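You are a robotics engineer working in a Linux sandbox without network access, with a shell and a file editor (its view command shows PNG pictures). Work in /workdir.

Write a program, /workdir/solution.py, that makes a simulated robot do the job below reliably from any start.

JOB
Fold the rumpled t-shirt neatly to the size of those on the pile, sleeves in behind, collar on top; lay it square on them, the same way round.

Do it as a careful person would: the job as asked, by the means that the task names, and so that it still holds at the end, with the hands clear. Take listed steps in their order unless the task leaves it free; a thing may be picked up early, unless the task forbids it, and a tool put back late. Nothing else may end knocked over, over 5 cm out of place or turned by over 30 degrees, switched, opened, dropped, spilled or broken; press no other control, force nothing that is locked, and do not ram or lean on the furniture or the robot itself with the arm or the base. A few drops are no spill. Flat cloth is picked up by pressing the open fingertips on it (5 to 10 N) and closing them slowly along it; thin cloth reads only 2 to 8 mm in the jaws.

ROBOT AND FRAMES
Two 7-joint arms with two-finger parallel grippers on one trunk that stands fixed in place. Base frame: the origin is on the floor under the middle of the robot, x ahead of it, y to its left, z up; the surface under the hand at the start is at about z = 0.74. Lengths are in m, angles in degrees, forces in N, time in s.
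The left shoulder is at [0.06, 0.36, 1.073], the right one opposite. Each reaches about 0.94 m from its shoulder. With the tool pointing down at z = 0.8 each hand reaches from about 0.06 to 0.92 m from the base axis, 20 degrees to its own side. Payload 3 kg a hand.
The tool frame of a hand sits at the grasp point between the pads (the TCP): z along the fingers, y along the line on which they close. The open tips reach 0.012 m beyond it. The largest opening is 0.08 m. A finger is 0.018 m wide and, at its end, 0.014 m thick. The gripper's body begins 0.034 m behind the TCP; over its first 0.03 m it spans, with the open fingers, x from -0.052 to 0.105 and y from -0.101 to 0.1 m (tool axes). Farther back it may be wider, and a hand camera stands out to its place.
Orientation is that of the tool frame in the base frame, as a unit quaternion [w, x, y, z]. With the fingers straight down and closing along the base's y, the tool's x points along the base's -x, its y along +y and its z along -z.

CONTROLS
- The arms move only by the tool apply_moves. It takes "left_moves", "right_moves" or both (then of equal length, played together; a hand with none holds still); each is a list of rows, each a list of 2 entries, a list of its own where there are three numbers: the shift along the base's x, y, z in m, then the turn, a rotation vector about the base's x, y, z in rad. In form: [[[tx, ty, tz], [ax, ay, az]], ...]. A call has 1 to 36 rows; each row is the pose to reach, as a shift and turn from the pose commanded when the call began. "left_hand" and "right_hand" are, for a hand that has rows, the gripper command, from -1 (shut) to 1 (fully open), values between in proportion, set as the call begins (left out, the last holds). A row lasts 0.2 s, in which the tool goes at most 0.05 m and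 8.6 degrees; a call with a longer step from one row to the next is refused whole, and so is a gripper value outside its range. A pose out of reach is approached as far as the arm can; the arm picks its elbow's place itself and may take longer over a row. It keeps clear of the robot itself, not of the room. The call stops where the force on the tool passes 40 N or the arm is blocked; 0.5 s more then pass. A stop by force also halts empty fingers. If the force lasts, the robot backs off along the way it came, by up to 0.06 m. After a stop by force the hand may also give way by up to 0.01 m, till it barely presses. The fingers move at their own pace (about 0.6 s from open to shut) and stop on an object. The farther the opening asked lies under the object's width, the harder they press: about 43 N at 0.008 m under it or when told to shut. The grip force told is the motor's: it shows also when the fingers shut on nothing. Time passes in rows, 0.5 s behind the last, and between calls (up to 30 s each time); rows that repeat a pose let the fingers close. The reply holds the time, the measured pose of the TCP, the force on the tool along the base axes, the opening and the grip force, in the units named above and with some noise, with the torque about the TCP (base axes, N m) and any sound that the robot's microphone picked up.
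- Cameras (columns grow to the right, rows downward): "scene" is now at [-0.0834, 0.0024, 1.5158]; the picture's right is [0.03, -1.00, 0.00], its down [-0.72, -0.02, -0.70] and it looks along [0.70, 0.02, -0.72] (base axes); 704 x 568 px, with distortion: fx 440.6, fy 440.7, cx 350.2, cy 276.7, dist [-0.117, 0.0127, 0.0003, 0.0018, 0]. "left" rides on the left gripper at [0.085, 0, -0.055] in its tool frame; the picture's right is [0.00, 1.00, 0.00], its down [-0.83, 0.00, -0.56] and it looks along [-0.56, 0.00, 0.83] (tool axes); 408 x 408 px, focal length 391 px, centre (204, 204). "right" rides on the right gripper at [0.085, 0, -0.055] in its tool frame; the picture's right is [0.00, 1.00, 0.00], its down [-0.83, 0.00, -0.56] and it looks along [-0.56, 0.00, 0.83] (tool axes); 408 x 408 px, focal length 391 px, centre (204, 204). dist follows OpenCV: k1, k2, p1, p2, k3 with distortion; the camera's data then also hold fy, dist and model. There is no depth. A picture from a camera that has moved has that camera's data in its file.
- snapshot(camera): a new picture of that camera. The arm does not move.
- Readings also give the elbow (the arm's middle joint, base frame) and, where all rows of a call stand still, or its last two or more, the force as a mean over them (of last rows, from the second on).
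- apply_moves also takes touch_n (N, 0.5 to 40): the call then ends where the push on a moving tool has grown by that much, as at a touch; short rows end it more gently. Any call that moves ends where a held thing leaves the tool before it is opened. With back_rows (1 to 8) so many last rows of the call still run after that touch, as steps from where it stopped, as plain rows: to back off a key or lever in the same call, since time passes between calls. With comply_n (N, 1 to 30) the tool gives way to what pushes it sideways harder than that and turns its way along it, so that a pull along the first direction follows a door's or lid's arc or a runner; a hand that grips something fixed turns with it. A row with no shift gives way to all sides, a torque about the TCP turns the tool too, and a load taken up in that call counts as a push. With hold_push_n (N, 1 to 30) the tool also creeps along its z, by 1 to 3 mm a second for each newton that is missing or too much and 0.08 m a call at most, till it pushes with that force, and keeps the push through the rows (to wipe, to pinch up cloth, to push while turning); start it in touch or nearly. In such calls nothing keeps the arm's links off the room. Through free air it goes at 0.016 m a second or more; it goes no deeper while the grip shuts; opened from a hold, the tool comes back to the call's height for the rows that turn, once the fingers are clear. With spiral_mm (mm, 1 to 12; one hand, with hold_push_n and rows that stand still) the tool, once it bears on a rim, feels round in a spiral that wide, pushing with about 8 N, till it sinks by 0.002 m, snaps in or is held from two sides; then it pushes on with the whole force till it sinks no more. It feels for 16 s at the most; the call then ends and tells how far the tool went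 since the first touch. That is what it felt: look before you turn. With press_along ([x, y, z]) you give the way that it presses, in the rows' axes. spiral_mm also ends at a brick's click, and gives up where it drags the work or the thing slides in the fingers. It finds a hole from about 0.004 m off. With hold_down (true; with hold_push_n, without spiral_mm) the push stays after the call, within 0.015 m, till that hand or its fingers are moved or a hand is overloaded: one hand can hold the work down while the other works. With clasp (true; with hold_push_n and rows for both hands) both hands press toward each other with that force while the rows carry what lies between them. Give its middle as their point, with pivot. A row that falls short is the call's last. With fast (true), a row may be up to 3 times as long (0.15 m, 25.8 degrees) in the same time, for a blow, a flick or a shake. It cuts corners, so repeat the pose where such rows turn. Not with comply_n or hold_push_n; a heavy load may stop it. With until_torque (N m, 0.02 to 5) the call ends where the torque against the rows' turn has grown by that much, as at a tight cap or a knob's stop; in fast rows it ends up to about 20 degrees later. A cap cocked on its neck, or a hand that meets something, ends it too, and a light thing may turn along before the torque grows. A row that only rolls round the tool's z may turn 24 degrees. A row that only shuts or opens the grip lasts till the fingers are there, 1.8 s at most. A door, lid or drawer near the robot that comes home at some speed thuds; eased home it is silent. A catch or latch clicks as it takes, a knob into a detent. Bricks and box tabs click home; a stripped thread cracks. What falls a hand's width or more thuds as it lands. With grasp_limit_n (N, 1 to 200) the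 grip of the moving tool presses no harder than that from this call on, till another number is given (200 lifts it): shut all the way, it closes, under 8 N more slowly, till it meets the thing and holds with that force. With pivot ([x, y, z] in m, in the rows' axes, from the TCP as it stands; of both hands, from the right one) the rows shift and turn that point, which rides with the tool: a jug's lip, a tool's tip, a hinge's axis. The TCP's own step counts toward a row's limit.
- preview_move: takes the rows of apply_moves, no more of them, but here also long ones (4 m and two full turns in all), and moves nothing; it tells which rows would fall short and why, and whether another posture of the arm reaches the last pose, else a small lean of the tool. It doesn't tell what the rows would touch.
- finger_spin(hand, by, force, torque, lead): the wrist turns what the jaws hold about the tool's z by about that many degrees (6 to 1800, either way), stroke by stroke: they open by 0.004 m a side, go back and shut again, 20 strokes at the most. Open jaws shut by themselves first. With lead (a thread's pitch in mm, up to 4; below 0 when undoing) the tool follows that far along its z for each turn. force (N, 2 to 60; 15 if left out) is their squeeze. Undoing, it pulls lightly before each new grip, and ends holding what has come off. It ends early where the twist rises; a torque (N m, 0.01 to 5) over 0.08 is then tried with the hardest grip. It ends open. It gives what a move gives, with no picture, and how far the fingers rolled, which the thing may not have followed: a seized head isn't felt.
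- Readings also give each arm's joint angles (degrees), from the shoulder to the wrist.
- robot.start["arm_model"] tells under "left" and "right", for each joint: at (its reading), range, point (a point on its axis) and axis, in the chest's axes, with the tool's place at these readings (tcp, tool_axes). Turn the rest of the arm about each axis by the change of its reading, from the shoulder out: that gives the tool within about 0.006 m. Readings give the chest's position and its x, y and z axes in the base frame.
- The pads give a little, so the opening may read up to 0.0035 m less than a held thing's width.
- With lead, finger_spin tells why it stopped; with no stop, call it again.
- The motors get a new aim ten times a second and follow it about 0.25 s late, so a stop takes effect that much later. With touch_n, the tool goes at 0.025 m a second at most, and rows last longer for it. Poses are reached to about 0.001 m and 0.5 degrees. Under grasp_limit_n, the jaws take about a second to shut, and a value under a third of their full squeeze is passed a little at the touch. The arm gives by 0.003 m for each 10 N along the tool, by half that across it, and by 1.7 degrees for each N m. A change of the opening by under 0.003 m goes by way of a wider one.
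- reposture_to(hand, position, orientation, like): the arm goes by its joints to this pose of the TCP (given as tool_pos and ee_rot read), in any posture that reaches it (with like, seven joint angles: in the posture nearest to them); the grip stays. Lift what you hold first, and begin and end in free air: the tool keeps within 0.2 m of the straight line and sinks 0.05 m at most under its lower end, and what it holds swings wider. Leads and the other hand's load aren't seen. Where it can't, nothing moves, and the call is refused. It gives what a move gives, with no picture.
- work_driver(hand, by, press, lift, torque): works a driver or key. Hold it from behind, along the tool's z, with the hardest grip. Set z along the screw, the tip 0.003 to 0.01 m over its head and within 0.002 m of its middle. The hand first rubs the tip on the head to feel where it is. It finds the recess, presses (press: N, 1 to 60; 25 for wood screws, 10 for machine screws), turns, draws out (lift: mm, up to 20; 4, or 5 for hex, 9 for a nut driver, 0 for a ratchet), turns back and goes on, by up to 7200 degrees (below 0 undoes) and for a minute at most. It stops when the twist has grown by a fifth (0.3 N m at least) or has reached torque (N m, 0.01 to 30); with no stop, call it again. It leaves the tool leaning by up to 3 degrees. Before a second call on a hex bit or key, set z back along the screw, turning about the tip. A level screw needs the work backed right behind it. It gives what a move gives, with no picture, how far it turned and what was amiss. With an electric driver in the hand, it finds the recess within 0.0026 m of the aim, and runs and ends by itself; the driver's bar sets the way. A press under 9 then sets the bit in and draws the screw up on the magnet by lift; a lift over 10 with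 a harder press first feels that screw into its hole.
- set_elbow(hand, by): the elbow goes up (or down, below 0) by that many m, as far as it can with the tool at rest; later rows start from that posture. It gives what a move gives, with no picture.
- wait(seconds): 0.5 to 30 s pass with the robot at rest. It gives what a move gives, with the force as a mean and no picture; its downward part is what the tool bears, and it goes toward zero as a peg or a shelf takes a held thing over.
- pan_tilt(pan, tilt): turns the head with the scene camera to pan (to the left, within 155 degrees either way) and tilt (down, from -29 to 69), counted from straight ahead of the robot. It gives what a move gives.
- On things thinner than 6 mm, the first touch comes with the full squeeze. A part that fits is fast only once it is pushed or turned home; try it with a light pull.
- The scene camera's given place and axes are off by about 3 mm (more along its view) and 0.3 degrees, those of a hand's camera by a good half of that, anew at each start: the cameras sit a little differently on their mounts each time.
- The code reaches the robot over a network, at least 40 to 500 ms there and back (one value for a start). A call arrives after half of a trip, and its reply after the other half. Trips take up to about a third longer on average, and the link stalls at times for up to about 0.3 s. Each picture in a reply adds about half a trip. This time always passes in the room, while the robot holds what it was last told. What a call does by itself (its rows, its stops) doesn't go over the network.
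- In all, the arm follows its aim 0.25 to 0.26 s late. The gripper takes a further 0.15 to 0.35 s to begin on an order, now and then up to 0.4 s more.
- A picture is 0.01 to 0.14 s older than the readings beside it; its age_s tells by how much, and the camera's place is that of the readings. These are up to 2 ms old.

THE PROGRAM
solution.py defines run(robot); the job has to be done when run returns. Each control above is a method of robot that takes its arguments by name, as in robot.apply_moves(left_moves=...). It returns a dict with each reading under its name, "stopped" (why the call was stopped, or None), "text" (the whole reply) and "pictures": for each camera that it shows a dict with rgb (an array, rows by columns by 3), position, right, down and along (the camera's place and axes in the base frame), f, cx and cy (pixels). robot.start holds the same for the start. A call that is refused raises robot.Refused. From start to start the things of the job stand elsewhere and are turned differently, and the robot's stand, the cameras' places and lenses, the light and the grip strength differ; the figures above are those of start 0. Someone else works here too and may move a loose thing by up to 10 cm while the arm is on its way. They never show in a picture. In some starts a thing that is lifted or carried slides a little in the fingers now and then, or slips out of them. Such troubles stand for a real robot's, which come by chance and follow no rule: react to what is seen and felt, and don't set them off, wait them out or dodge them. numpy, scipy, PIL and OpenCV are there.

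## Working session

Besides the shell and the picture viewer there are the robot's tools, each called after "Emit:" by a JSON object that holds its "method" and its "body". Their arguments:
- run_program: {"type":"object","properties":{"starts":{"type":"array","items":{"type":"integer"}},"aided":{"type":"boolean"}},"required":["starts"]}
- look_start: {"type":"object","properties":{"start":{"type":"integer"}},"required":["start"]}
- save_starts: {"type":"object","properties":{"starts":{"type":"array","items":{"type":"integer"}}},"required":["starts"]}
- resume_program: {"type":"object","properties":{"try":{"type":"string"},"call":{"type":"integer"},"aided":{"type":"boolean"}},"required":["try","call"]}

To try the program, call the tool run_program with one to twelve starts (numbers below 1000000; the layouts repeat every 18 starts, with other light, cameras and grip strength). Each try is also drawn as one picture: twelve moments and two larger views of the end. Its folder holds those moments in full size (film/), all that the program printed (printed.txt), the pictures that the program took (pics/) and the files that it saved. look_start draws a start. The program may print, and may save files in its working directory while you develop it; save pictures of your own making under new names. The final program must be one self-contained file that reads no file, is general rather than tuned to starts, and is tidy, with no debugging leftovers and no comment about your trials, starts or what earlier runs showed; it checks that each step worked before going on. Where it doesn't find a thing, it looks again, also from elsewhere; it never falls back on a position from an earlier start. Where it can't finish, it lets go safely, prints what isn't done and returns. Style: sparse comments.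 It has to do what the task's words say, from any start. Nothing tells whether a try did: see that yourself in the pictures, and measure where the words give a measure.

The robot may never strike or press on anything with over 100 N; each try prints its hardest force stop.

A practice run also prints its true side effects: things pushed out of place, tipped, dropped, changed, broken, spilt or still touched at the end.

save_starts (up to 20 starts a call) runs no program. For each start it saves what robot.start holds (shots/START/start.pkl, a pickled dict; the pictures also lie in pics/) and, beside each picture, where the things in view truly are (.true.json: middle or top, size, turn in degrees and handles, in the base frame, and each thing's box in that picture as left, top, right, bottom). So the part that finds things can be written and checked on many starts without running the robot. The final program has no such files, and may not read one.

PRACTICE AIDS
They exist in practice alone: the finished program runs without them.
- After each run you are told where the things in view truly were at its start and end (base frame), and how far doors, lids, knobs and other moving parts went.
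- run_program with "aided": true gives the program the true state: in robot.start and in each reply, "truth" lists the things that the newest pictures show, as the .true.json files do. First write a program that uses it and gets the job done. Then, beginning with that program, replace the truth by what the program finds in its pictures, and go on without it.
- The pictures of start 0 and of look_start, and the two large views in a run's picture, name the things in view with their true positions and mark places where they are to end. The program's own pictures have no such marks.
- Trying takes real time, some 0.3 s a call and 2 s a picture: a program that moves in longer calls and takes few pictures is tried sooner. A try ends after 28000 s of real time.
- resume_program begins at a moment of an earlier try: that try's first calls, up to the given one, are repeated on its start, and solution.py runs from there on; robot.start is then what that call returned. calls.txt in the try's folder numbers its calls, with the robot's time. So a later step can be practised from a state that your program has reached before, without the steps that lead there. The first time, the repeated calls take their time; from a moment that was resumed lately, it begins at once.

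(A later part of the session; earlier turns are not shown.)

View /workdir/pics/m0.png

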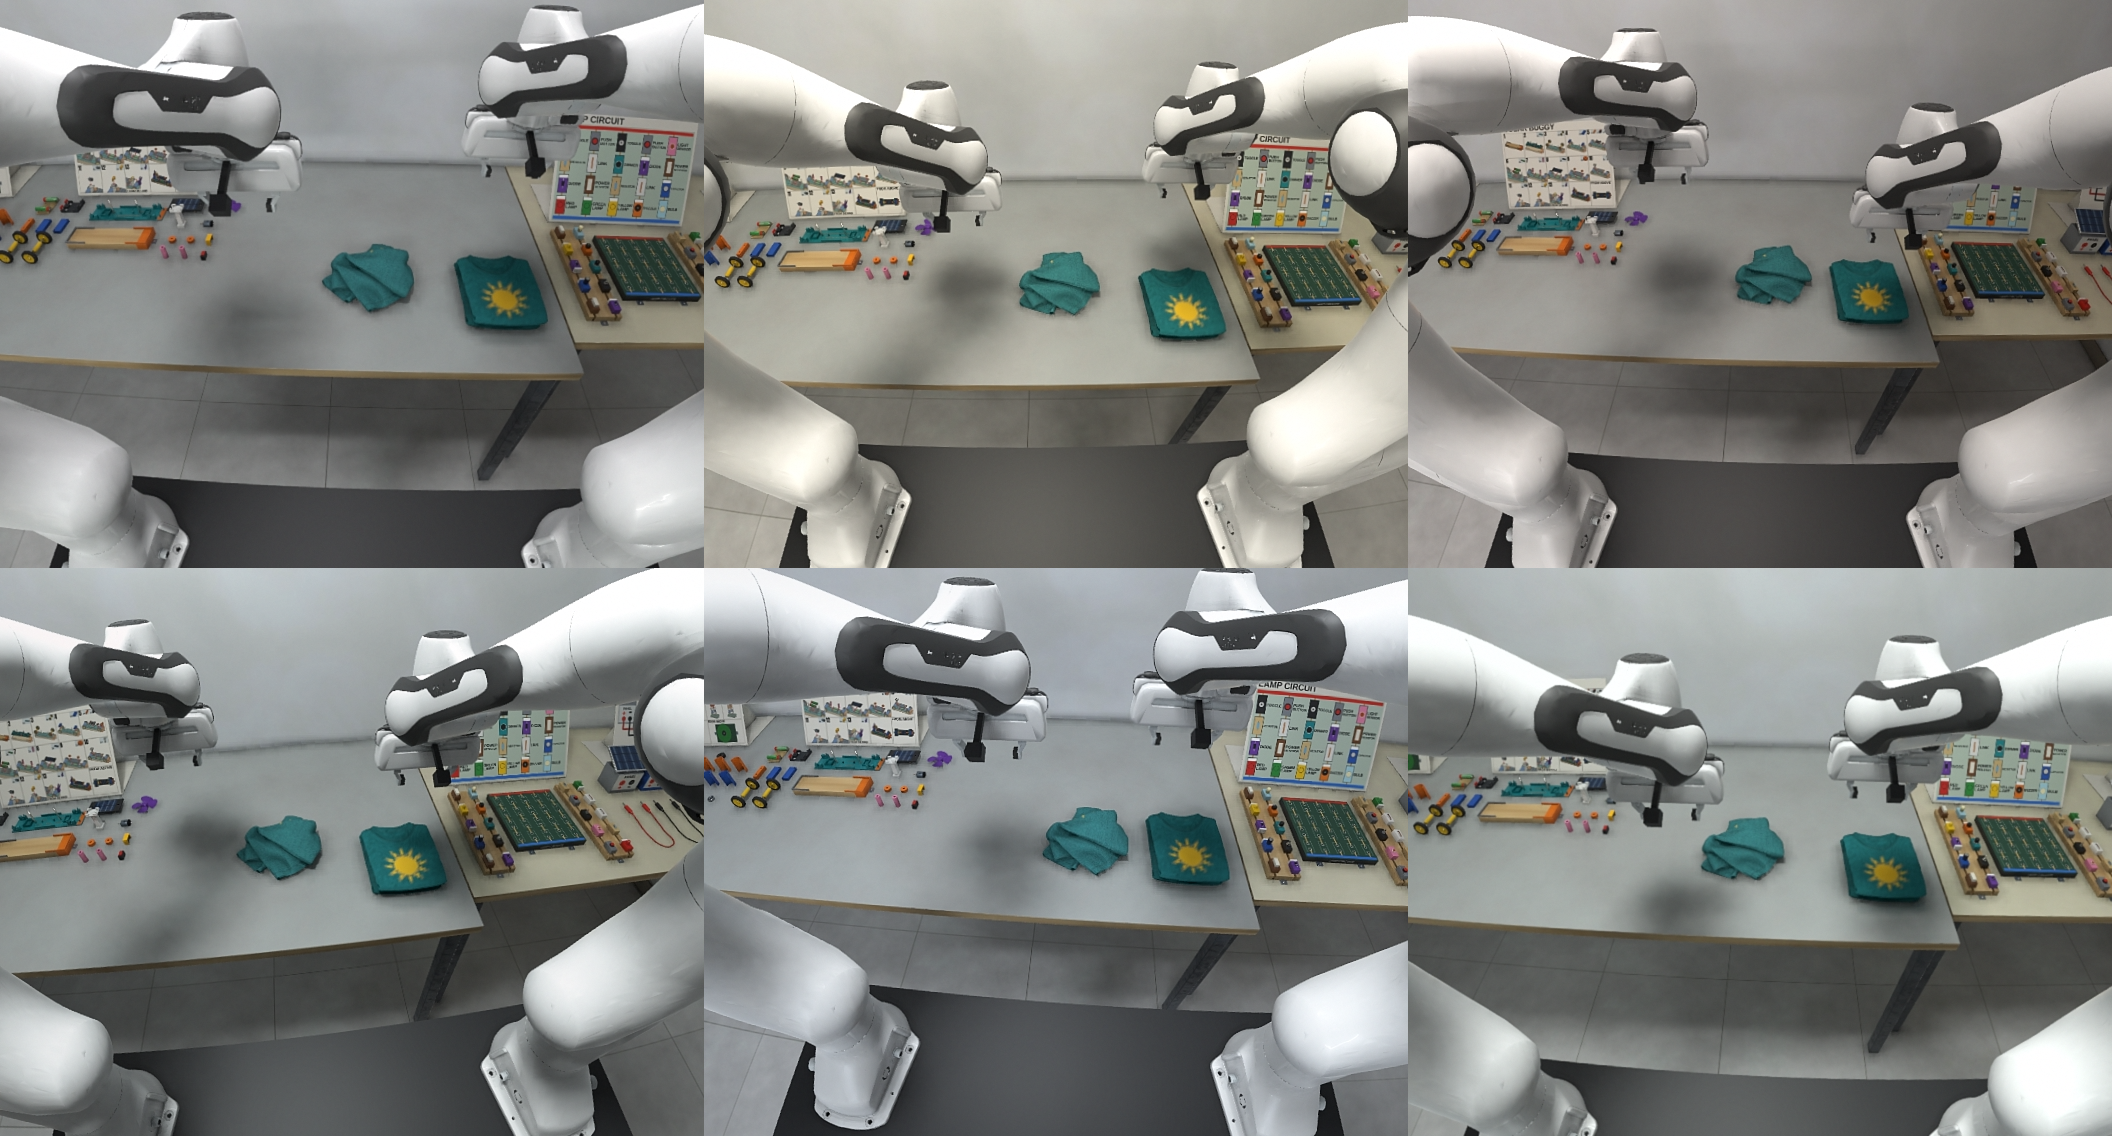

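View /workdir/pics/m1.png

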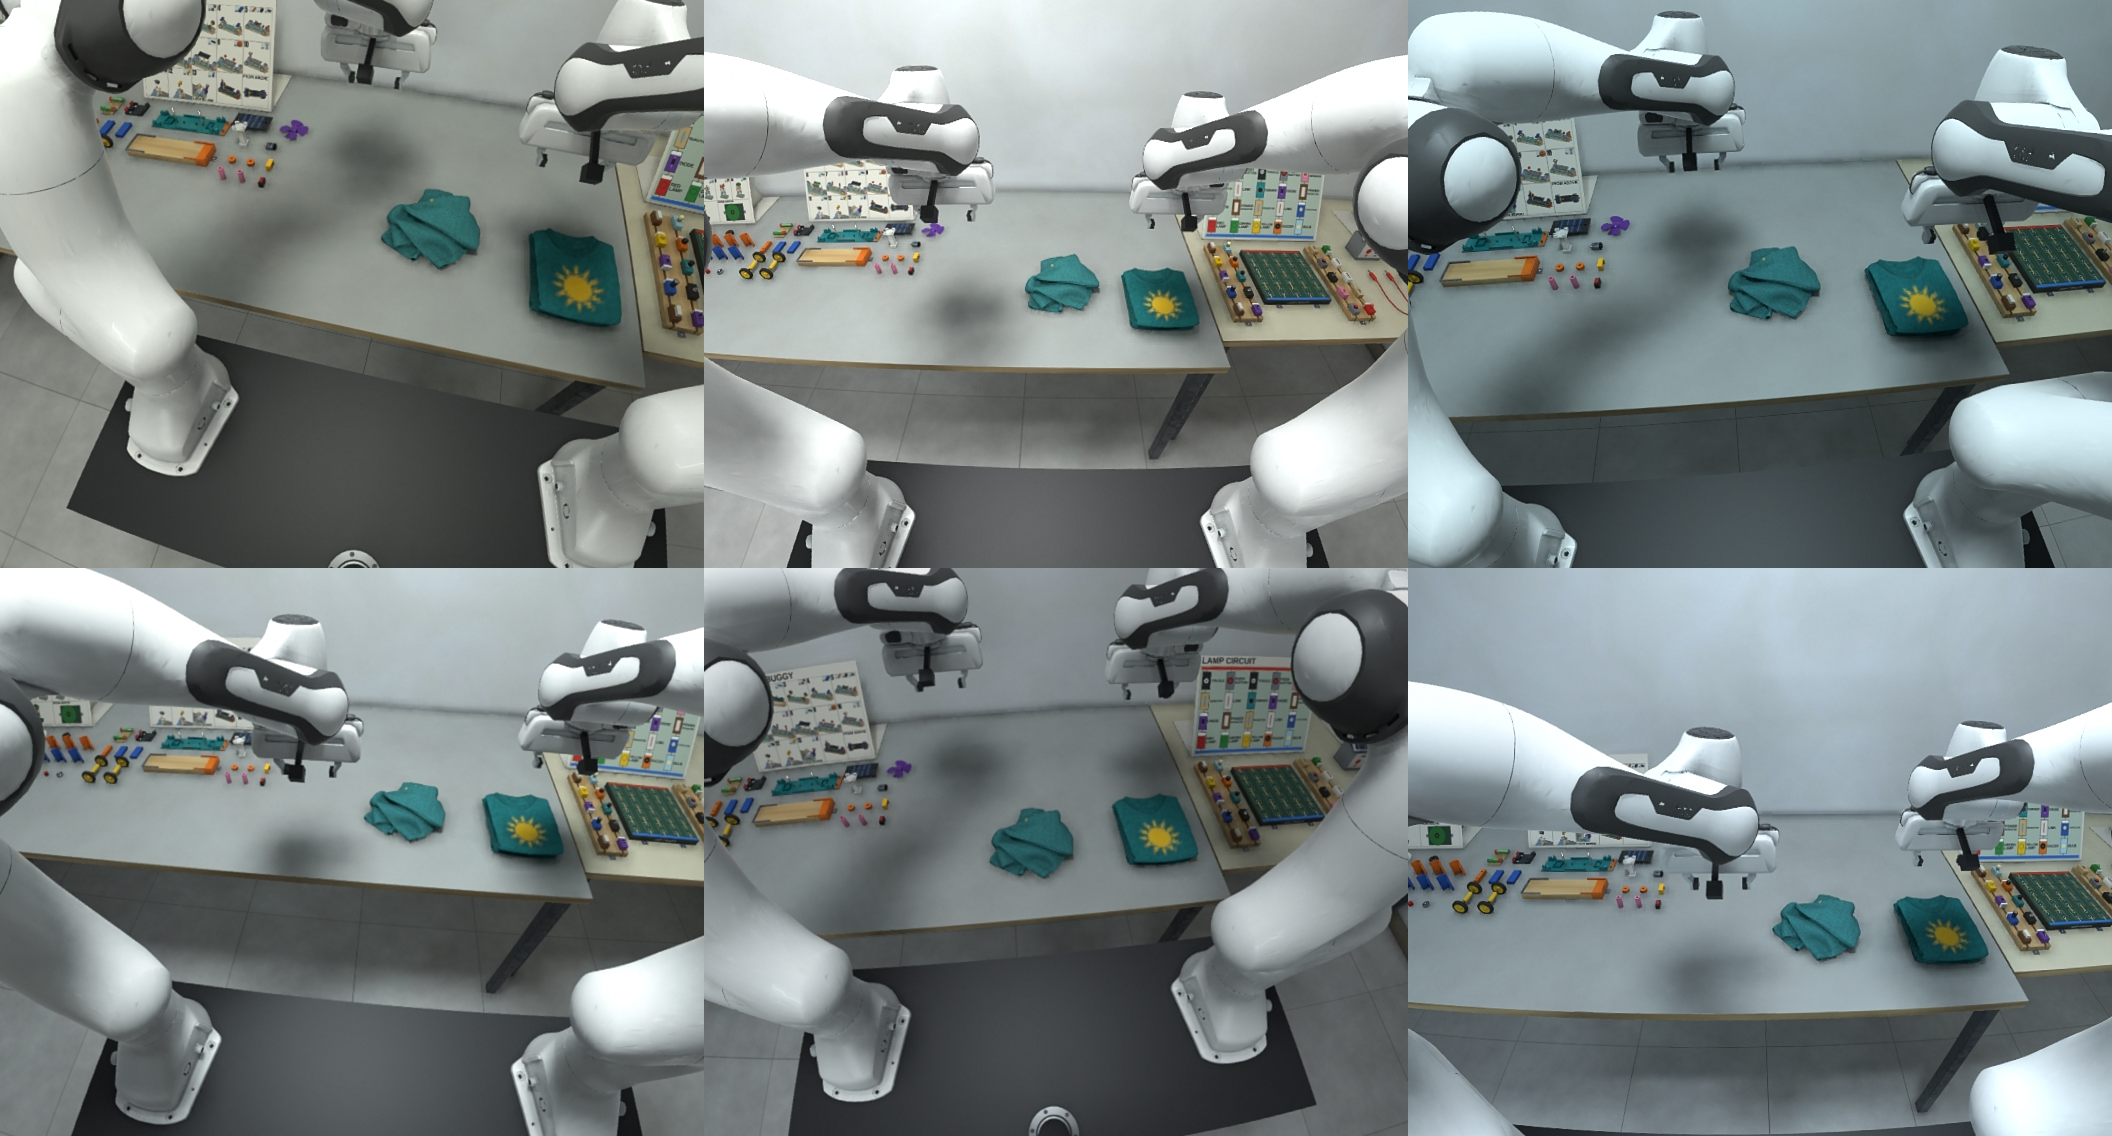

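View /workdir/pics/m2.png

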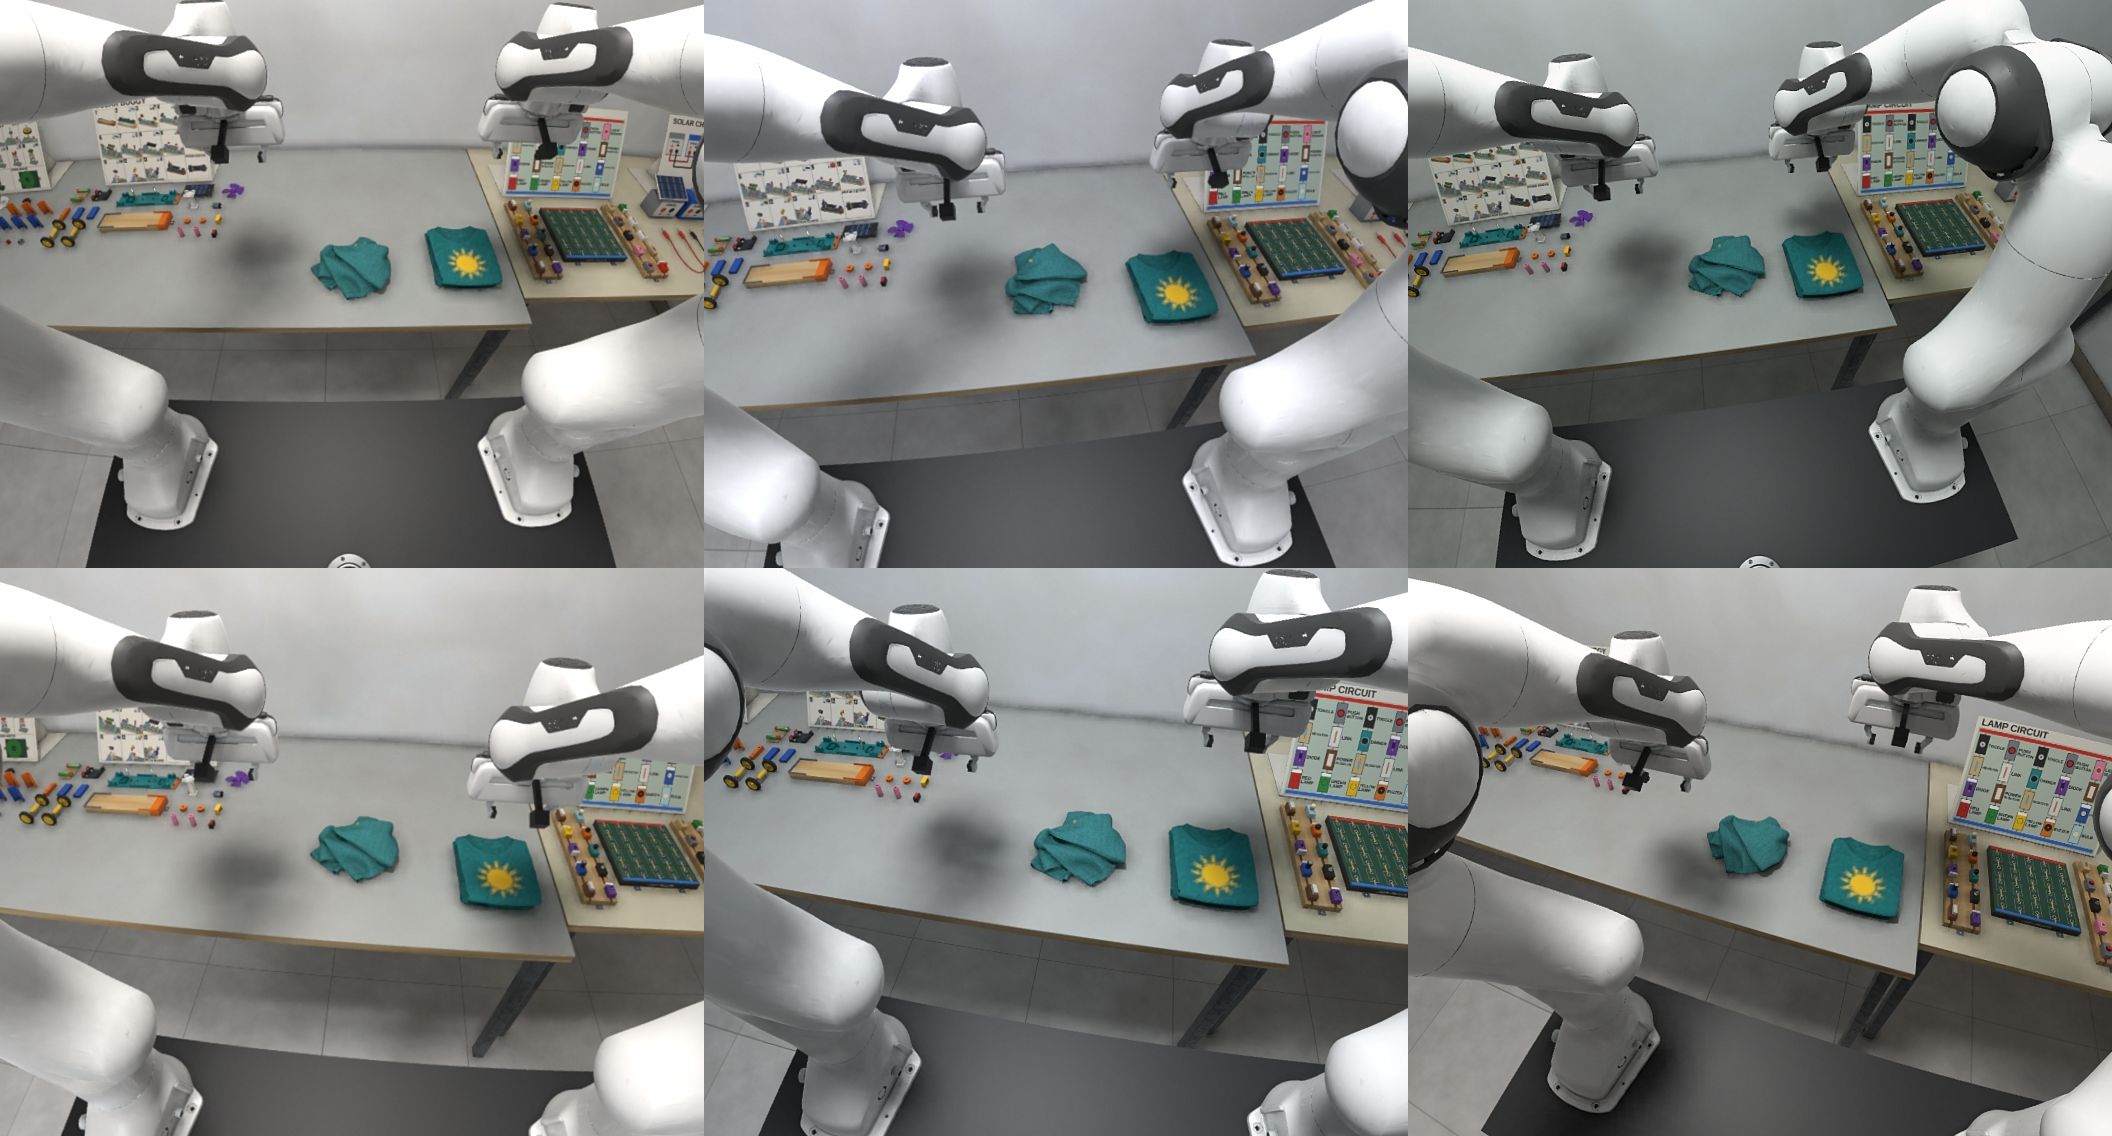

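```bash
mkdir -p /workdir/dev; cd /workdir; cat > dev/base.py <<'EOF'
import time
import numpy as np
import cv2
from scipy.spatial.transform import Rotation as Rot, Slerp

HANDS = ("left", "right")
DOWN = Rot.from_quat([0, 1, 0, 0])


def tool(yaw=0.0, tilt=0.0, toward=0.0):
    """Fingers down, turned by yaw about z, then leaned so that they point toward that heading."""
    a = np.radians(toward)
    lean = Rot.from_rotvec(np.radians(tilt) * np.array([np.sin(a), -np.cos(a), 0]))
    return lean * Rot.from_euler("z", yaw, degrees=True) * DOWN


class Rig:
    def __init__(self, robot):
        self.robot = robot
        self.last = robot.start
        self.n = 0

    def pos(self, h):
        return np.array(self.last[h + "_tool_pos"], float)

    def rot(self, h):
        w, x, y, z = self.last[h + "_ee_rot"]
        return Rot.from_quat([x, y, z, w])

    def width(self, h):
        return self.last[h + "_grip_width"]

    def call(self, name, **kw):
        t = time.time()
        r = getattr(self.robot, name)(**kw)
        if "left_tool_pos" in r:
            self.last = r
        self.n += 1
        print(f"[{self.n}] {name} t={r.get('clock')} real={time.time()-t:.1f} stop={r.get('stopped')}", 
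              " ".join(f"{h[0]}:{np.round(self.pos(h),3)} w={self.width(h):.4f} F={self.last[h+'_wrist_force']}" for h in HANDS), list(r.get('pictures', {})))
        return r

    def snap(self, cam):
        return self.call("snapshot", camera=cam)["pictures"][cam]

    def play(self, paths, grip=None, **kw):
        """paths: hand -> list of (position, rotation), one a row."""
        n = len(next(iter(paths.values())))
        for i in range(0, n, 36):
            args = dict(kw)
            for h, path in paths.items():
                p0, r0 = (self.pos(h), self.rot(h)) if i == 0 else path[i - 1]
                args[h + "_moves"] = [[(np.asarray(p) - p0).tolist(), (r * r0.inv()).as_rotvec().tolist()] for p, r in path[i:i + 36]]
                if grip and h in grip and i == 0:
                    args[h + "_hand"] = grip[h]
            r = self.call("apply_moves", **args)
            if r["stopped"]:
                break
        return r

    def go(self, step=0.045, grip=None, hold=0, opts=None, **ways):
        """ways: hand -> waypoint or list of waypoints (position, rotation or None)."""
        ways = {h: (w if isinstance(w, list) else [w]) for h, w in ways.items()}
        cur = {h: (self.pos(h), self.rot(h)) for h in ways}
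        paths = {h: [] for h in ways}
        for k in range(len(next(iter(ways.values())))):
            goal = {h: (np.asarray(w[k][0], float), cur[h][1] if w[k][1] is None else w[k][1]) for h, w in ways.items()}
            n = 1
            for h in ways:
                turn = (goal[h][1] * cur[h][1].inv()).magnitude()
                n = max(n, int(np.ceil(np.linalg.norm(goal[h][0] - cur[h][0]) / step)), int(np.ceil(turn / np.radians(8.2))))
            for h in ways:
                v = (goal[h][1] * cur[h][1].inv()).as_rotvec()
                paths[h] += [(cur[h][0] + (goal[h][0] - cur[h][0]) * s, Rot.from_rotvec(v * s) * cur[h][1]) for s in np.arange(1, n + 1) / n]
            cur = goal
        for h in ways:
            paths[h] += [paths[h][-1]] * hold
        return self.play(paths, grip, **(opts or {}))

    def still(self, hands, rows, grip=None, **kw):
        args = {h + "_moves": [[[0, 0, 0], [0, 0, 0]]] * rows for h in hands}
        args.update({h + "_hand": g for h, g in (grip or {}).items()})
        return self.call("apply_moves", **args, **kw)
EOF
cat > dev/e1.py <<'EOF'

def run(robot):
    g = Rig(robot)
    c = np.array([0.662, -0.037, 0.76])
    def view(h, target, dist, yaw=0, tilt=0):
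        # camera looking straight down (tilt 0) 
        R = tool(yaw, 34.2 - tilt, yaw + 180)
        along = R.apply([-0.56, 0, 0.83])
        return (target - along * dist - R.apply([0.085, 0, -0.055]), R)
    r = g.go(left=([0.45, 0.35, 1.05], None), right=view("right", c, 0.32))
    print(r["text"])
    g.snap("right")
    g.go(right=view("right", np.array([0.615, -0.329, 0.78]), 0.32))
    g.snap("right")
    g.go(right=view("right", c, 0.25, 0, 45))
    g.snap("right")
    g.go(right=view("right", c, 0.25, 80, 45))
    g.snap("right")
    g.go(right=([0.45, -0.35, 1.05], tool()), left=view("left", c, 0.25, -80, 45))
    g.snap("left")
    g.snap("scene")
EOF
cat dev/base.py dev/e1.py > solution.py
```

```text
(no output)
```

Emit:
{"method": "run_program", "body": {"starts": [0], "aided": true}}

```text
start 0: the program ran to its end; ended at 15 s after 11 calls; force stops 0; side effects: none; picture: runs/003_start0/film.png
truly, at the start (base frame, m): teal t-shirt middle [0.662, -0.037, 0.762]; folded teal t-shirt middle [0.615, -0.329, 0.771], turned -89.0 degrees; folded teal t-shirt middle [0.625, -0.325, 0.75], turned -91.0 degrees; capacitor block middle [0.63, -0.541, 0.766], turned -90.0 degrees; power resistor block middle [0.565, -0.541, 0.762], turned -90.0 degrees; diode block middle [0.695, -0.541, 0.76], turned 90.0 degrees; yellow lamp block middle [0.76, -0.541, 0.763], turned -90.0 degrees; toggle block middle [0.63, -0.593, 0.765], turned 90.0 degrees; diode block middle [0.565, -0.593, 0.76], turned -90.0 degrees
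truly, at the end (base frame, m): teal t-shirt middle [0.662, -0.037, 0.762]; folded teal t-shirt middle [0.615, -0.329, 0.771], turned -89.0 degrees; folded teal t-shirt middle [0.625, -0.325, 0.75], turned -91.0 degrees; power resistor block middle [0.565, -0.541, 0.762], turned -90.0 degrees; capacitor block middle [0.63, -0.541, 0.766], turned -90.0 degrees; diode block middle [0.565, -0.593, 0.76], turned -90.0 degrees; switch block middle [0.725, 0.405, 0.749], turned -90.0 degrees; toggle block middle [0.63, -0.593, 0.765], turned 90.0 degrees; saddle clip middle [0.785, 0.405, 0.749], turned -90.0 degrees; diode block middle [0.695, -0.541, 0.76], turned 90.0 degrees; dimmer block middle [0.695, -0.593, 0.764], turned -90.0 degrees
ck: 2.6
left_tool_pos: [0.4545, 0.3274, 1.0569]
left_ee_rot: [0.0, 0.0, 1.0, 0.0]
left_wrist_force: [-0.4, 1.1, 0.0]
left_moment: [0.0, -0.01, -0.01]
left_grip_width: 0.0802
left_grasp_force: 0.0
left_joint angles: [5.8, -25.7, -1.0, 147.1, -0.5, 58.6, 5.2]
left_elbow: [-0.0036, 0.3659, 1.3971]
right_tool_pos: [0.6885, -0.0759, 1.003]
right_ee_rot: [-0.249, 0.001, 0.969, -0.001]
right_wrist_force: [0.0, 0.1, -0.4]
right_moment: [0.01, -0.03, 0.0]
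right_grip_width: 0.0799
right_grasp_force: 0.1
right_joint angles: [17.8, 62.1, 9.7, 29.4, 3.2, 115.3, 25.3]
right_elbow: [0.3621, -0.2487, 1.1461]
right hand out of reach, approached as far as the arm can: row 6 (row 6: the arm is stretched; short by 0.004 m and 1.0 degrees)
left joints allow a turn about the tool's z of: [260.0, -160.0]
right joints allow a turn about the tool's z of: [90.0, -240.0]
chest position: [-0.0001, 0.0, 1.073]
chest axes: [[1.0, 0.0, 0.0001], [0.0, 1.0, 0.0], [-0.0001, 0.0, 1.0]]
head pan, tilt: [1.8, 45.9]
[2] snapshot t=None real=0.7 stop=None l:[0.454 0.327 1.057] w=0.0802 F=[-0.4, 1.1, 0.0] r:[ 0.688 -0.076  1.003] w=0.0799 F=[0.0, 0.1, -0.4] ['right']
[3] apply_moves t=5.0 real=0.8 stop=None l:[0.454 0.328 1.057] w=0.0802 F=[0.2, 1.1, -0.1] r:[ 0.656 -0.327  1.006] w=0.0799 F=[0.0, 0.7, -0.1] []
[4] snapshot t=None real=0.6 stop=None l:[0.454 0.328 1.057] w=0.0802 F=[0.2, 1.1, -0.1] r:[ 0.656 -0.327  1.006] w=0.0799 F=[0.0, 0.7, -0.1] ['right']
[5] apply_moves t=7.7 real=2.1 stop=None l:[0.455 0.327 1.057] w=0.0802 F=[0.7, 0.3, 0.4] r:[ 0.578 -0.038  0.898] w=0.0799 F=[-0.1, -0.3, -0.5] []
[6] snapshot t=None real=0.8 stop=None l:[0.455 0.327 1.057] w=0.0802 F=[0.7, 0.3, 0.4] r:[ 0.578 -0.038  0.898] w=0.0799 F=[-0.1, -0.3, -0.5] ['right']
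[7] apply_moves t=10.7 real=1.8 stop=None l:[0.454 0.328 1.057] w=0.0802 F=[0.5, -0.6, -0.2] r:[ 0.648 -0.118  0.901] w=0.0799 F=[-0.7, -0.2, 0.0] []
[8] snapshot t=None real=0.9 stop=None l:[0.454 0.328 1.057] w=0.0802 F=[0.5, -0.6, -0.2] r:[ 0.648 -0.118  0.901] w=0.0799 F=[-0.7, -0.2, 0.0] ['right']
[9] apply_moves t=14.1 real=1.1 stop=None l:[0.646 0.043 0.899] w=0.0802 F=[0.9, 0.2, -0.1] r:[ 0.45  -0.351  1.049] w=0.0799 F=[0.2, 0.3, 0.1] []
[10] snapshot t=None real=0.7 stop=None l:[0.646 0.043 0.899] w=0.0802 F=[0.9, 0.2, -0.1] r:[ 0.45  -0.351  1.049] w=0.0799 F=[0.2, 0.3, 0.1] ['left']
[11] snapshot t=None real=1.3 stop=None l:[0.646 0.043 0.899] w=0.0802 F=[0.9, 0.2, -0.1] r:[ 0.45  -0.351  1.049] w=0.0799 F=[0.2, 0.3, 0.1] ['scene']
```

```bash
cd /workdir; ls runs/003_start0 runs/003_start0/pics; cat runs/003_start0/calls.txt | cut -c1-200; cat > dev/mont.py <<'EOF'
import sys,cv2,numpy as np
out,cols,size=sys.argv[1],int(sys.argv[2]),int(sys.argv[3])
ims=[]
for f in sys.argv[4:]:
    im=cv2.imread(f); s=size/im.shape[1]
    im=cv2.resize(im,None,fx=s,fy=s,interpolation=cv2.INTER_CUBIC if s>1 else cv2.INTER_AREA)
    cv2.putText(im,f.split('/')[-1][:-4],(3,14),0,0.45,(0,0,255),1); ims.append(im)
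H=max(i.shape[0] for i in ims)
ims=[cv2.copyMakeBorder(i,0,H-i.shape[0],0,size-i.shape[1],0) for i in ims]
while len(ims)%cols: ims.append(ims[0]*0)
cv2.imwrite(out,np.vstack([np.hstack(ims[i:i+cols]) for i in range(0,len(ims),cols)]))
EOF
python3 dev/mont.py pics/a.png 3 660 $(ls runs/003_start0/pics/*.png | tail -6)
```

```text
runs/003_start0:
calls.txt
film
film.png
pics
printed.txt
solution.py

runs/003_start0/pics:
000_left.json
000_left.png
000_right.json
000_right.png
000_scene.json
000_scene.png
002_right.json
002_right.png
004_right.json
004_right.png
007_right.json
007_right.png
010_right.json
010_right.png
012_left.json
012_left.png
013_scene.json
013_scene.png
1 2.6 s apply_moves
2 2.8 s snapshot
3 5.0 s apply_moves
4 5.2 s snapshot
5 7.7 s apply_moves
6 7.9 s snapshot
7 10.7 s apply_moves
8 11.0 s snapshot
9 14.1 s apply_moves
10 14.3 s snapshot
11 14.6 s snapshot
```

View /workdir/pics/a.png

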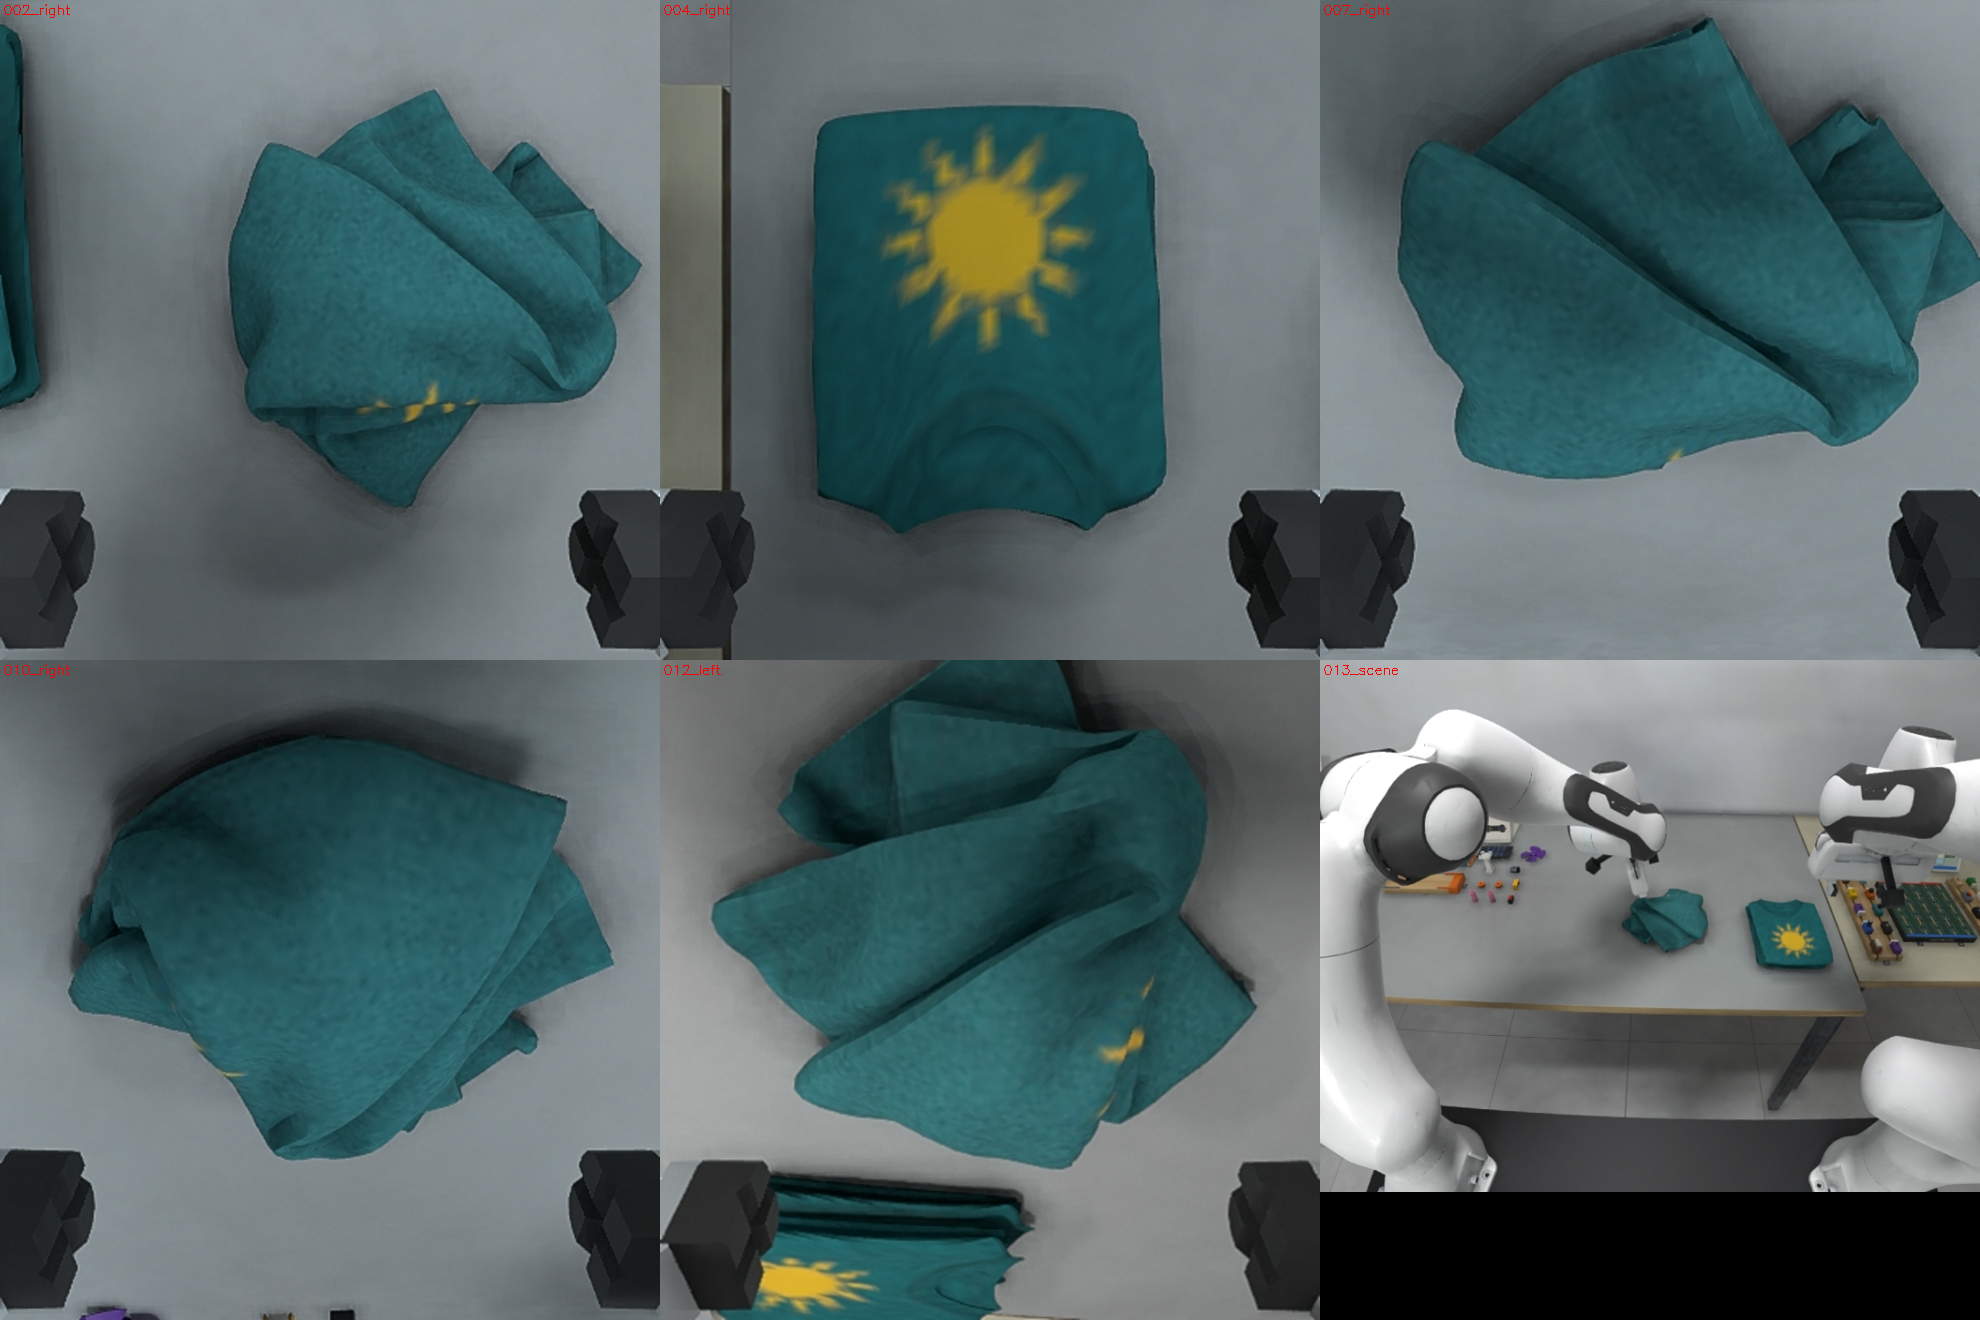

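```bash
cd /workdir; cat > dev/util.py <<'EOF'
import json,cv2,numpy as np
def load(p):
    p=p[:-4] if p.endswith('.png') else p
    c=json.load(open(p+'.json')); c={k:(np.array(v) if isinstance(v,list) else v) for k,v in c.items()}
    c['rgb']=cv2.imread(p+'.png')[:,:,::-1].copy(); return c
def K(c): return np.array([[c['f'],0,c['cx']],[0,c.get('fy',c['f']),c['cy']],[0,0,1.]])
def ray(c,uv):
    n=cv2.undistortPoints(np.array(uv,float).reshape(-1,1,2),K(c),np.array(c.get('dist',[0.]*5),float)).reshape(-1,2)
    d=n[:,:1]*c['right']+n[:,1:]*c['down']+c['along']; return d/np.linalg.norm(d,axis=1,keepdims=True)
def onz(c,uv,z):
    d=ray(c,uv); return c['position']+d*((z-c['position'][2])/d[:,2])[:,None]
def tri(obs):
    A=np.zeros((3,3));b=np.zeros(3)
    for c,uv in obs:
        d=ray(c,uv)[0];M=np.eye(3)-np.outer(d,d);A+=M;b+=M@c['position']
    return np.linalg.solve(A,b)
def proj(c,P):
    P=np.asarray(P,float)-c['position']; z=P@c['along']; x=P@c['right']/z; y=P@c['down']/z
    k1,k2,p1,p2,k3=c.get('dist',[0]*5); r=x*x+y*y; s=1+k1*r+k2*r*r+k3*r**3
    return np.stack([c['f']*(x*s+2*p1*x*y+p2*(r+2*x*x))+c['cx'],c.get('fy',c['f'])*(y*s+p1*(r+2*y*y)+2*p2*x*y)+c['cy']],-1)
def top(c,x0=0.2,x1=1.1,y0=-0.55,y1=0.55,res=0.0015,z=0.745,grid=True):
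    xs=np.arange(x1,x0,-res);ys=np.arange(y1,y0,-res)
    X,Y=np.meshgrid(xs,ys,indexing='ij');uv=proj(c,np.stack([X,Y,np.full_like(X,z)],-1)).astype(np.float32)
    im=cv2.remap(c['rgb'],uv[...,0],uv[...,1],cv2.INTER_CUBIC)[:,:,::-1].copy()
    if grid:
        for x in np.arange(np.ceil(x0*10)/10,x1,0.1):
            for y in np.arange(np.ceil(y0*10)/10,y1,0.1):
                cv2.drawMarker(im,(int((y1-y)/res),int((x1-x)/res)),(0,0,255),cv2.MARKER_CROSS,5)
            cv2.putText(im,f'{x:.1f}',(0,int((x1-x)/res)+4),0,0.4,(0,0,255))
        for y in np.arange(np.ceil(y0*10)/10,y1,0.1): cv2.putText(im,f'{y:.1f}',(int((y1-y)/res)-10,10),0,0.4,(0,0,255))
    return im
EOF
cat > /tmp/t.py <<'EOF'
import sys; sys.path.insert(0,'dev')
from util import *
d='runs/003_start0/pics/'
a,b,c,e=[load(d+n) for n in('002_right','007_right','010_right','012_left')]
s=408/660
P=lambda x,y:(x*s,y*s)
print('A',tri([(a,P(272,145)),(b,P(1428-1320,142)),(c,P(565,140)),(e,P(797-660,1082-660))]))
print('B',tri([(a,P(435,92)),(b,P(1708-1320,20)),(c,P(612,303)),(e,P(714-660,912-660))]))
print('apex',tri([(a,P(565,392)),(b,P(1838-1320,442)),(c,P(280,495)),(e,P(1160-660,900-660))]))
print('far',tri([(a,P(408,505)),(e,P(1255-660,1007-660))]))
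print('sl',tri([(a,P(597,210)),(b,P(1943-1320,207)),(e,P(897-660,703-660))]))
print('sl2',tri([(a,P(525,143)),(b,P(1852-1320,105)),(e,P(782-660,808-660))]))
print(onz(a,P(640,265),0.745))
sc=load(d+'013_scene'); cv2.imwrite('pics/a.png',top(sc,0.1,1.3,-0.7,0.8,z=0.74))
EOF
python3 /tmp/t.py
```

```text
A [ 0.58017741 -0.10565414  0.76450137]
B [ 0.55074938 -0.02278814  0.75221314]
apex [0.69772013 0.03644288 0.78959085]
far [ 0.76939909 -0.033435    0.75669643]
sl [0.61174272 0.06333678 0.75174069]
sl2 [0.57657483 0.02395425 0.75050119]
[[0.63821727 0.09249347 0.745     ]]
```

View /workdir/pics/a.png

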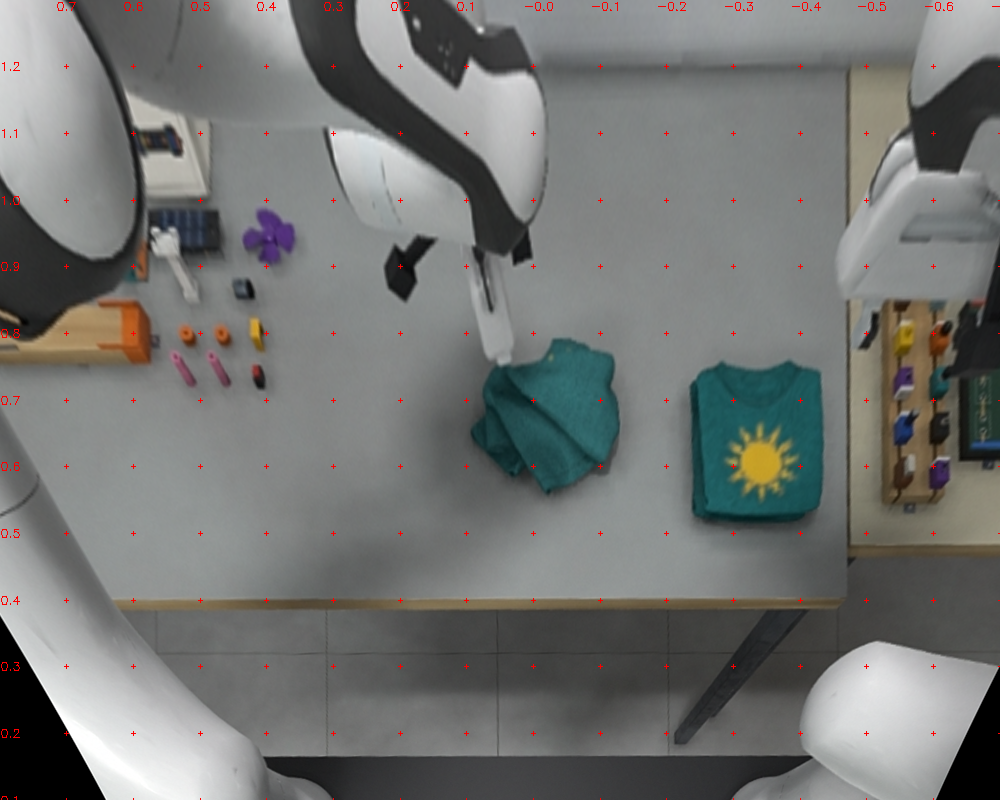

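```bash
cd /workdir; cat > dev/e2.py <<'EOF'

def run(robot):
    g = Rig(robot)
    p = np.array([0.568, -0.020, 0.80])
    R = tool(10)
    g.go(left=([0.45, 0.4, 1.05], None), right=(p, R), grip={"right": 0.0})
    g.snap("right")
    r = g.go(right=([p[0], p[1], 0.74], R), step=0.005, opts=dict(touch_n=4))
    print(r["text"])
    g.snap("right")
    r = g.still(["right"], 3, hold_push_n=7)
    r = g.still(["right"], 8, grip={"right": -1}, hold_push_n=7, grasp_limit_n=200)
    print(r["text"])
    g.snap("right")
    g.go(right=(p + [0, 0, 0.05], R), step=0.03)
    g.snap("right"); g.snap("scene")
    r = g.go(right=([0.65, -0.02, 1.36], R), step=0.04)
    print(r["text"])
    g.snap("scene")
    g.call("wait", seconds=2)
    g.snap("scene")
EOF
cat dev/base.py dev/e2.py > solution.py
```

```text
(no output)
```

Emit:
{"method": "run_program", "body": {"starts": [0], "aided": true}}

```text
start 0: the program ran to its end; ended at 20 s after 14 calls; force stops 0; side effects: club shirt is still touched; picture: runs/004_start0/film.png
truly, at the start (base frame, m): teal t-shirt middle [0.662, -0.037, 0.762]; folded teal t-shirt middle [0.615, -0.329, 0.771], turned -89.0 degrees; folded teal t-shirt middle [0.625, -0.325, 0.75], turned -91.0 degrees; capacitor block middle [0.63, -0.541, 0.766], turned -90.0 degrees; power resistor block middle [0.565, -0.541, 0.762], turned -90.0 degrees; diode block middle [0.695, -0.541, 0.76], turned 90.0 degrees; yellow lamp block middle [0.76, -0.541, 0.763], turned -90.0 degrees; toggle block middle [0.63, -0.593, 0.765], turned 90.0 degrees; diode block middle [0.565, -0.593, 0.76], turned -90.0 degrees
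truly, at the end (base frame, m): teal t-shirt middle [0.656, -0.011, 1.057]; switch block middle [0.725, 0.405, 0.749], turned -90.0 degrees; saddle clip middle [0.785, 0.405, 0.749], turned -90.0 degrees
-0.01, 0.03]
right_grip_width: 0.0037
right_grasp_force: 43.4
right_joint angles: [24.8, 40.6, 8.5, 111.3, -11.4, 28.3, 31.2]
right_elbow: [0.2977, -0.2374, 1.2603]
right joints allow a turn about the tool's z of: [130.0, -270.0]
chest position: [-0.0001, 0.0, 1.073]
chest axes: [[1.0, 0.0, 0.0001], [0.0, 1.0, 0.0], [-0.0001, 0.0, 1.0]]
head pan, tilt: [1.8, 45.9]
[7] snapshot t=None real=2.1 stop=None l:[0.449 0.4   1.05 ] w=0.0802 F=[-0.7, -0.1, 0.6] r:[ 0.568 -0.021  0.757] w=0.0037 F=[-0.6, -0.9, 6.7] ['right']
[8] apply_moves t=12.2 real=12.0 stop=None l:[0.45 0.4  1.05] w=0.0802 F=[-0.6, 0.7, 0.5] r:[ 0.567 -0.019  0.846] w=0.0037 F=[0.1, 0.5, 0.0] []
[9] snapshot t=None real=2.7 stop=None l:[0.45 0.4  1.05] w=0.0802 F=[-0.6, 0.7, 0.5] r:[ 0.567 -0.019  0.846] w=0.0037 F=[0.1, 0.5, 0.0] ['right']
[10] snapshot t=None real=3.9 stop=None l:[0.45 0.4  1.05] w=0.0802 F=[-0.6, 0.7, 0.5] r:[ 0.567 -0.019  0.846] w=0.0037 F=[0.1, 0.5, 0.0] ['scene']
[11] apply_moves t=16.3 real=24.5 stop=None l:[0.45 0.4  1.05] w=0.0802 F=[1.0, 0.3, -0.1] r:[ 0.637 -0.021  1.289] w=0.0037 F=[-0.2, 0.0, -0.2] []
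clock: 16.3
left_tool_pos: [0.4496, 0.3997, 1.0501]
left_ee_rot: [0.0, 0.0, 1.0, 0.0]
left_wrist_force: [1.0, 0.3, -0.1]
left_moment: [-0.01, -0.02, -0.01]
left_grip_width: 0.0802
left_grasp_force: 0.1
left_joint angles: [1.5, -26.3, -7.0, 148.5, -3.7, 57.7, -2.8]
left_elbow: [-0.0072, 0.3737, 1.3963]
right_tool_pos: [0.6367, -0.0209, 1.2891]
right_ee_rot: [-0.001, -0.085, 0.996, -0.003]
right_wrist_force: [-0.2, 0.0, -0.2]
right_moment: [0.0, 0.02, 0.01]
right_grip_width: 0.0037
right_grasp_force: 43.4
right_joint angles: [27.0, 39.3, 10.7, 27.1, -7.7, 114.1, 22.3]
right_elbow: [0.2898, -0.2265, 1.2675]
right hand out of reach, approached as far as the arm can: row 13 (row 13: the arm is stretched; short by 0.034 m and 0.0 degrees)
right joints allow a turn about the tool's z of: [100.0, -230.0]
chest position: [0.0001, 0.0, 1.073]
chest axes: [[1.0, 0.0, -0.0001], [0.0, 1.0, 0.0], [0.0001, 0.0, 1.0]]
head pan, tilt: [1.8, 45.9]
[12] snapshot t=None real=2.2 stop=None l:[0.45 0.4  1.05] w=0.0802 F=[1.0, 0.3, -0.1] r:[ 0.637 -0.021  1.289] w=0.0037 F=[-0.2, 0.0, -0.2] ['scene']
[13] wait t=19.4 real=12.4 stop=None l:[0.45 0.4  1.05] w=0.0802 F=[-0.4, 1.4, 0.2] r:[ 0.637 -0.021  1.289] w=0.0037 F=[-0.1, -0.1, -1.2] []
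[14] snapshot t=None real=2.0 stop=None l:[0.45 0.4  1.05] w=0.0802 F=[-0.4, 1.4, 0.2] r:[ 0.637 -0.021  1.289] w=0.0037 F=[-0.1, -0.1, -1.2] ['scene']
```

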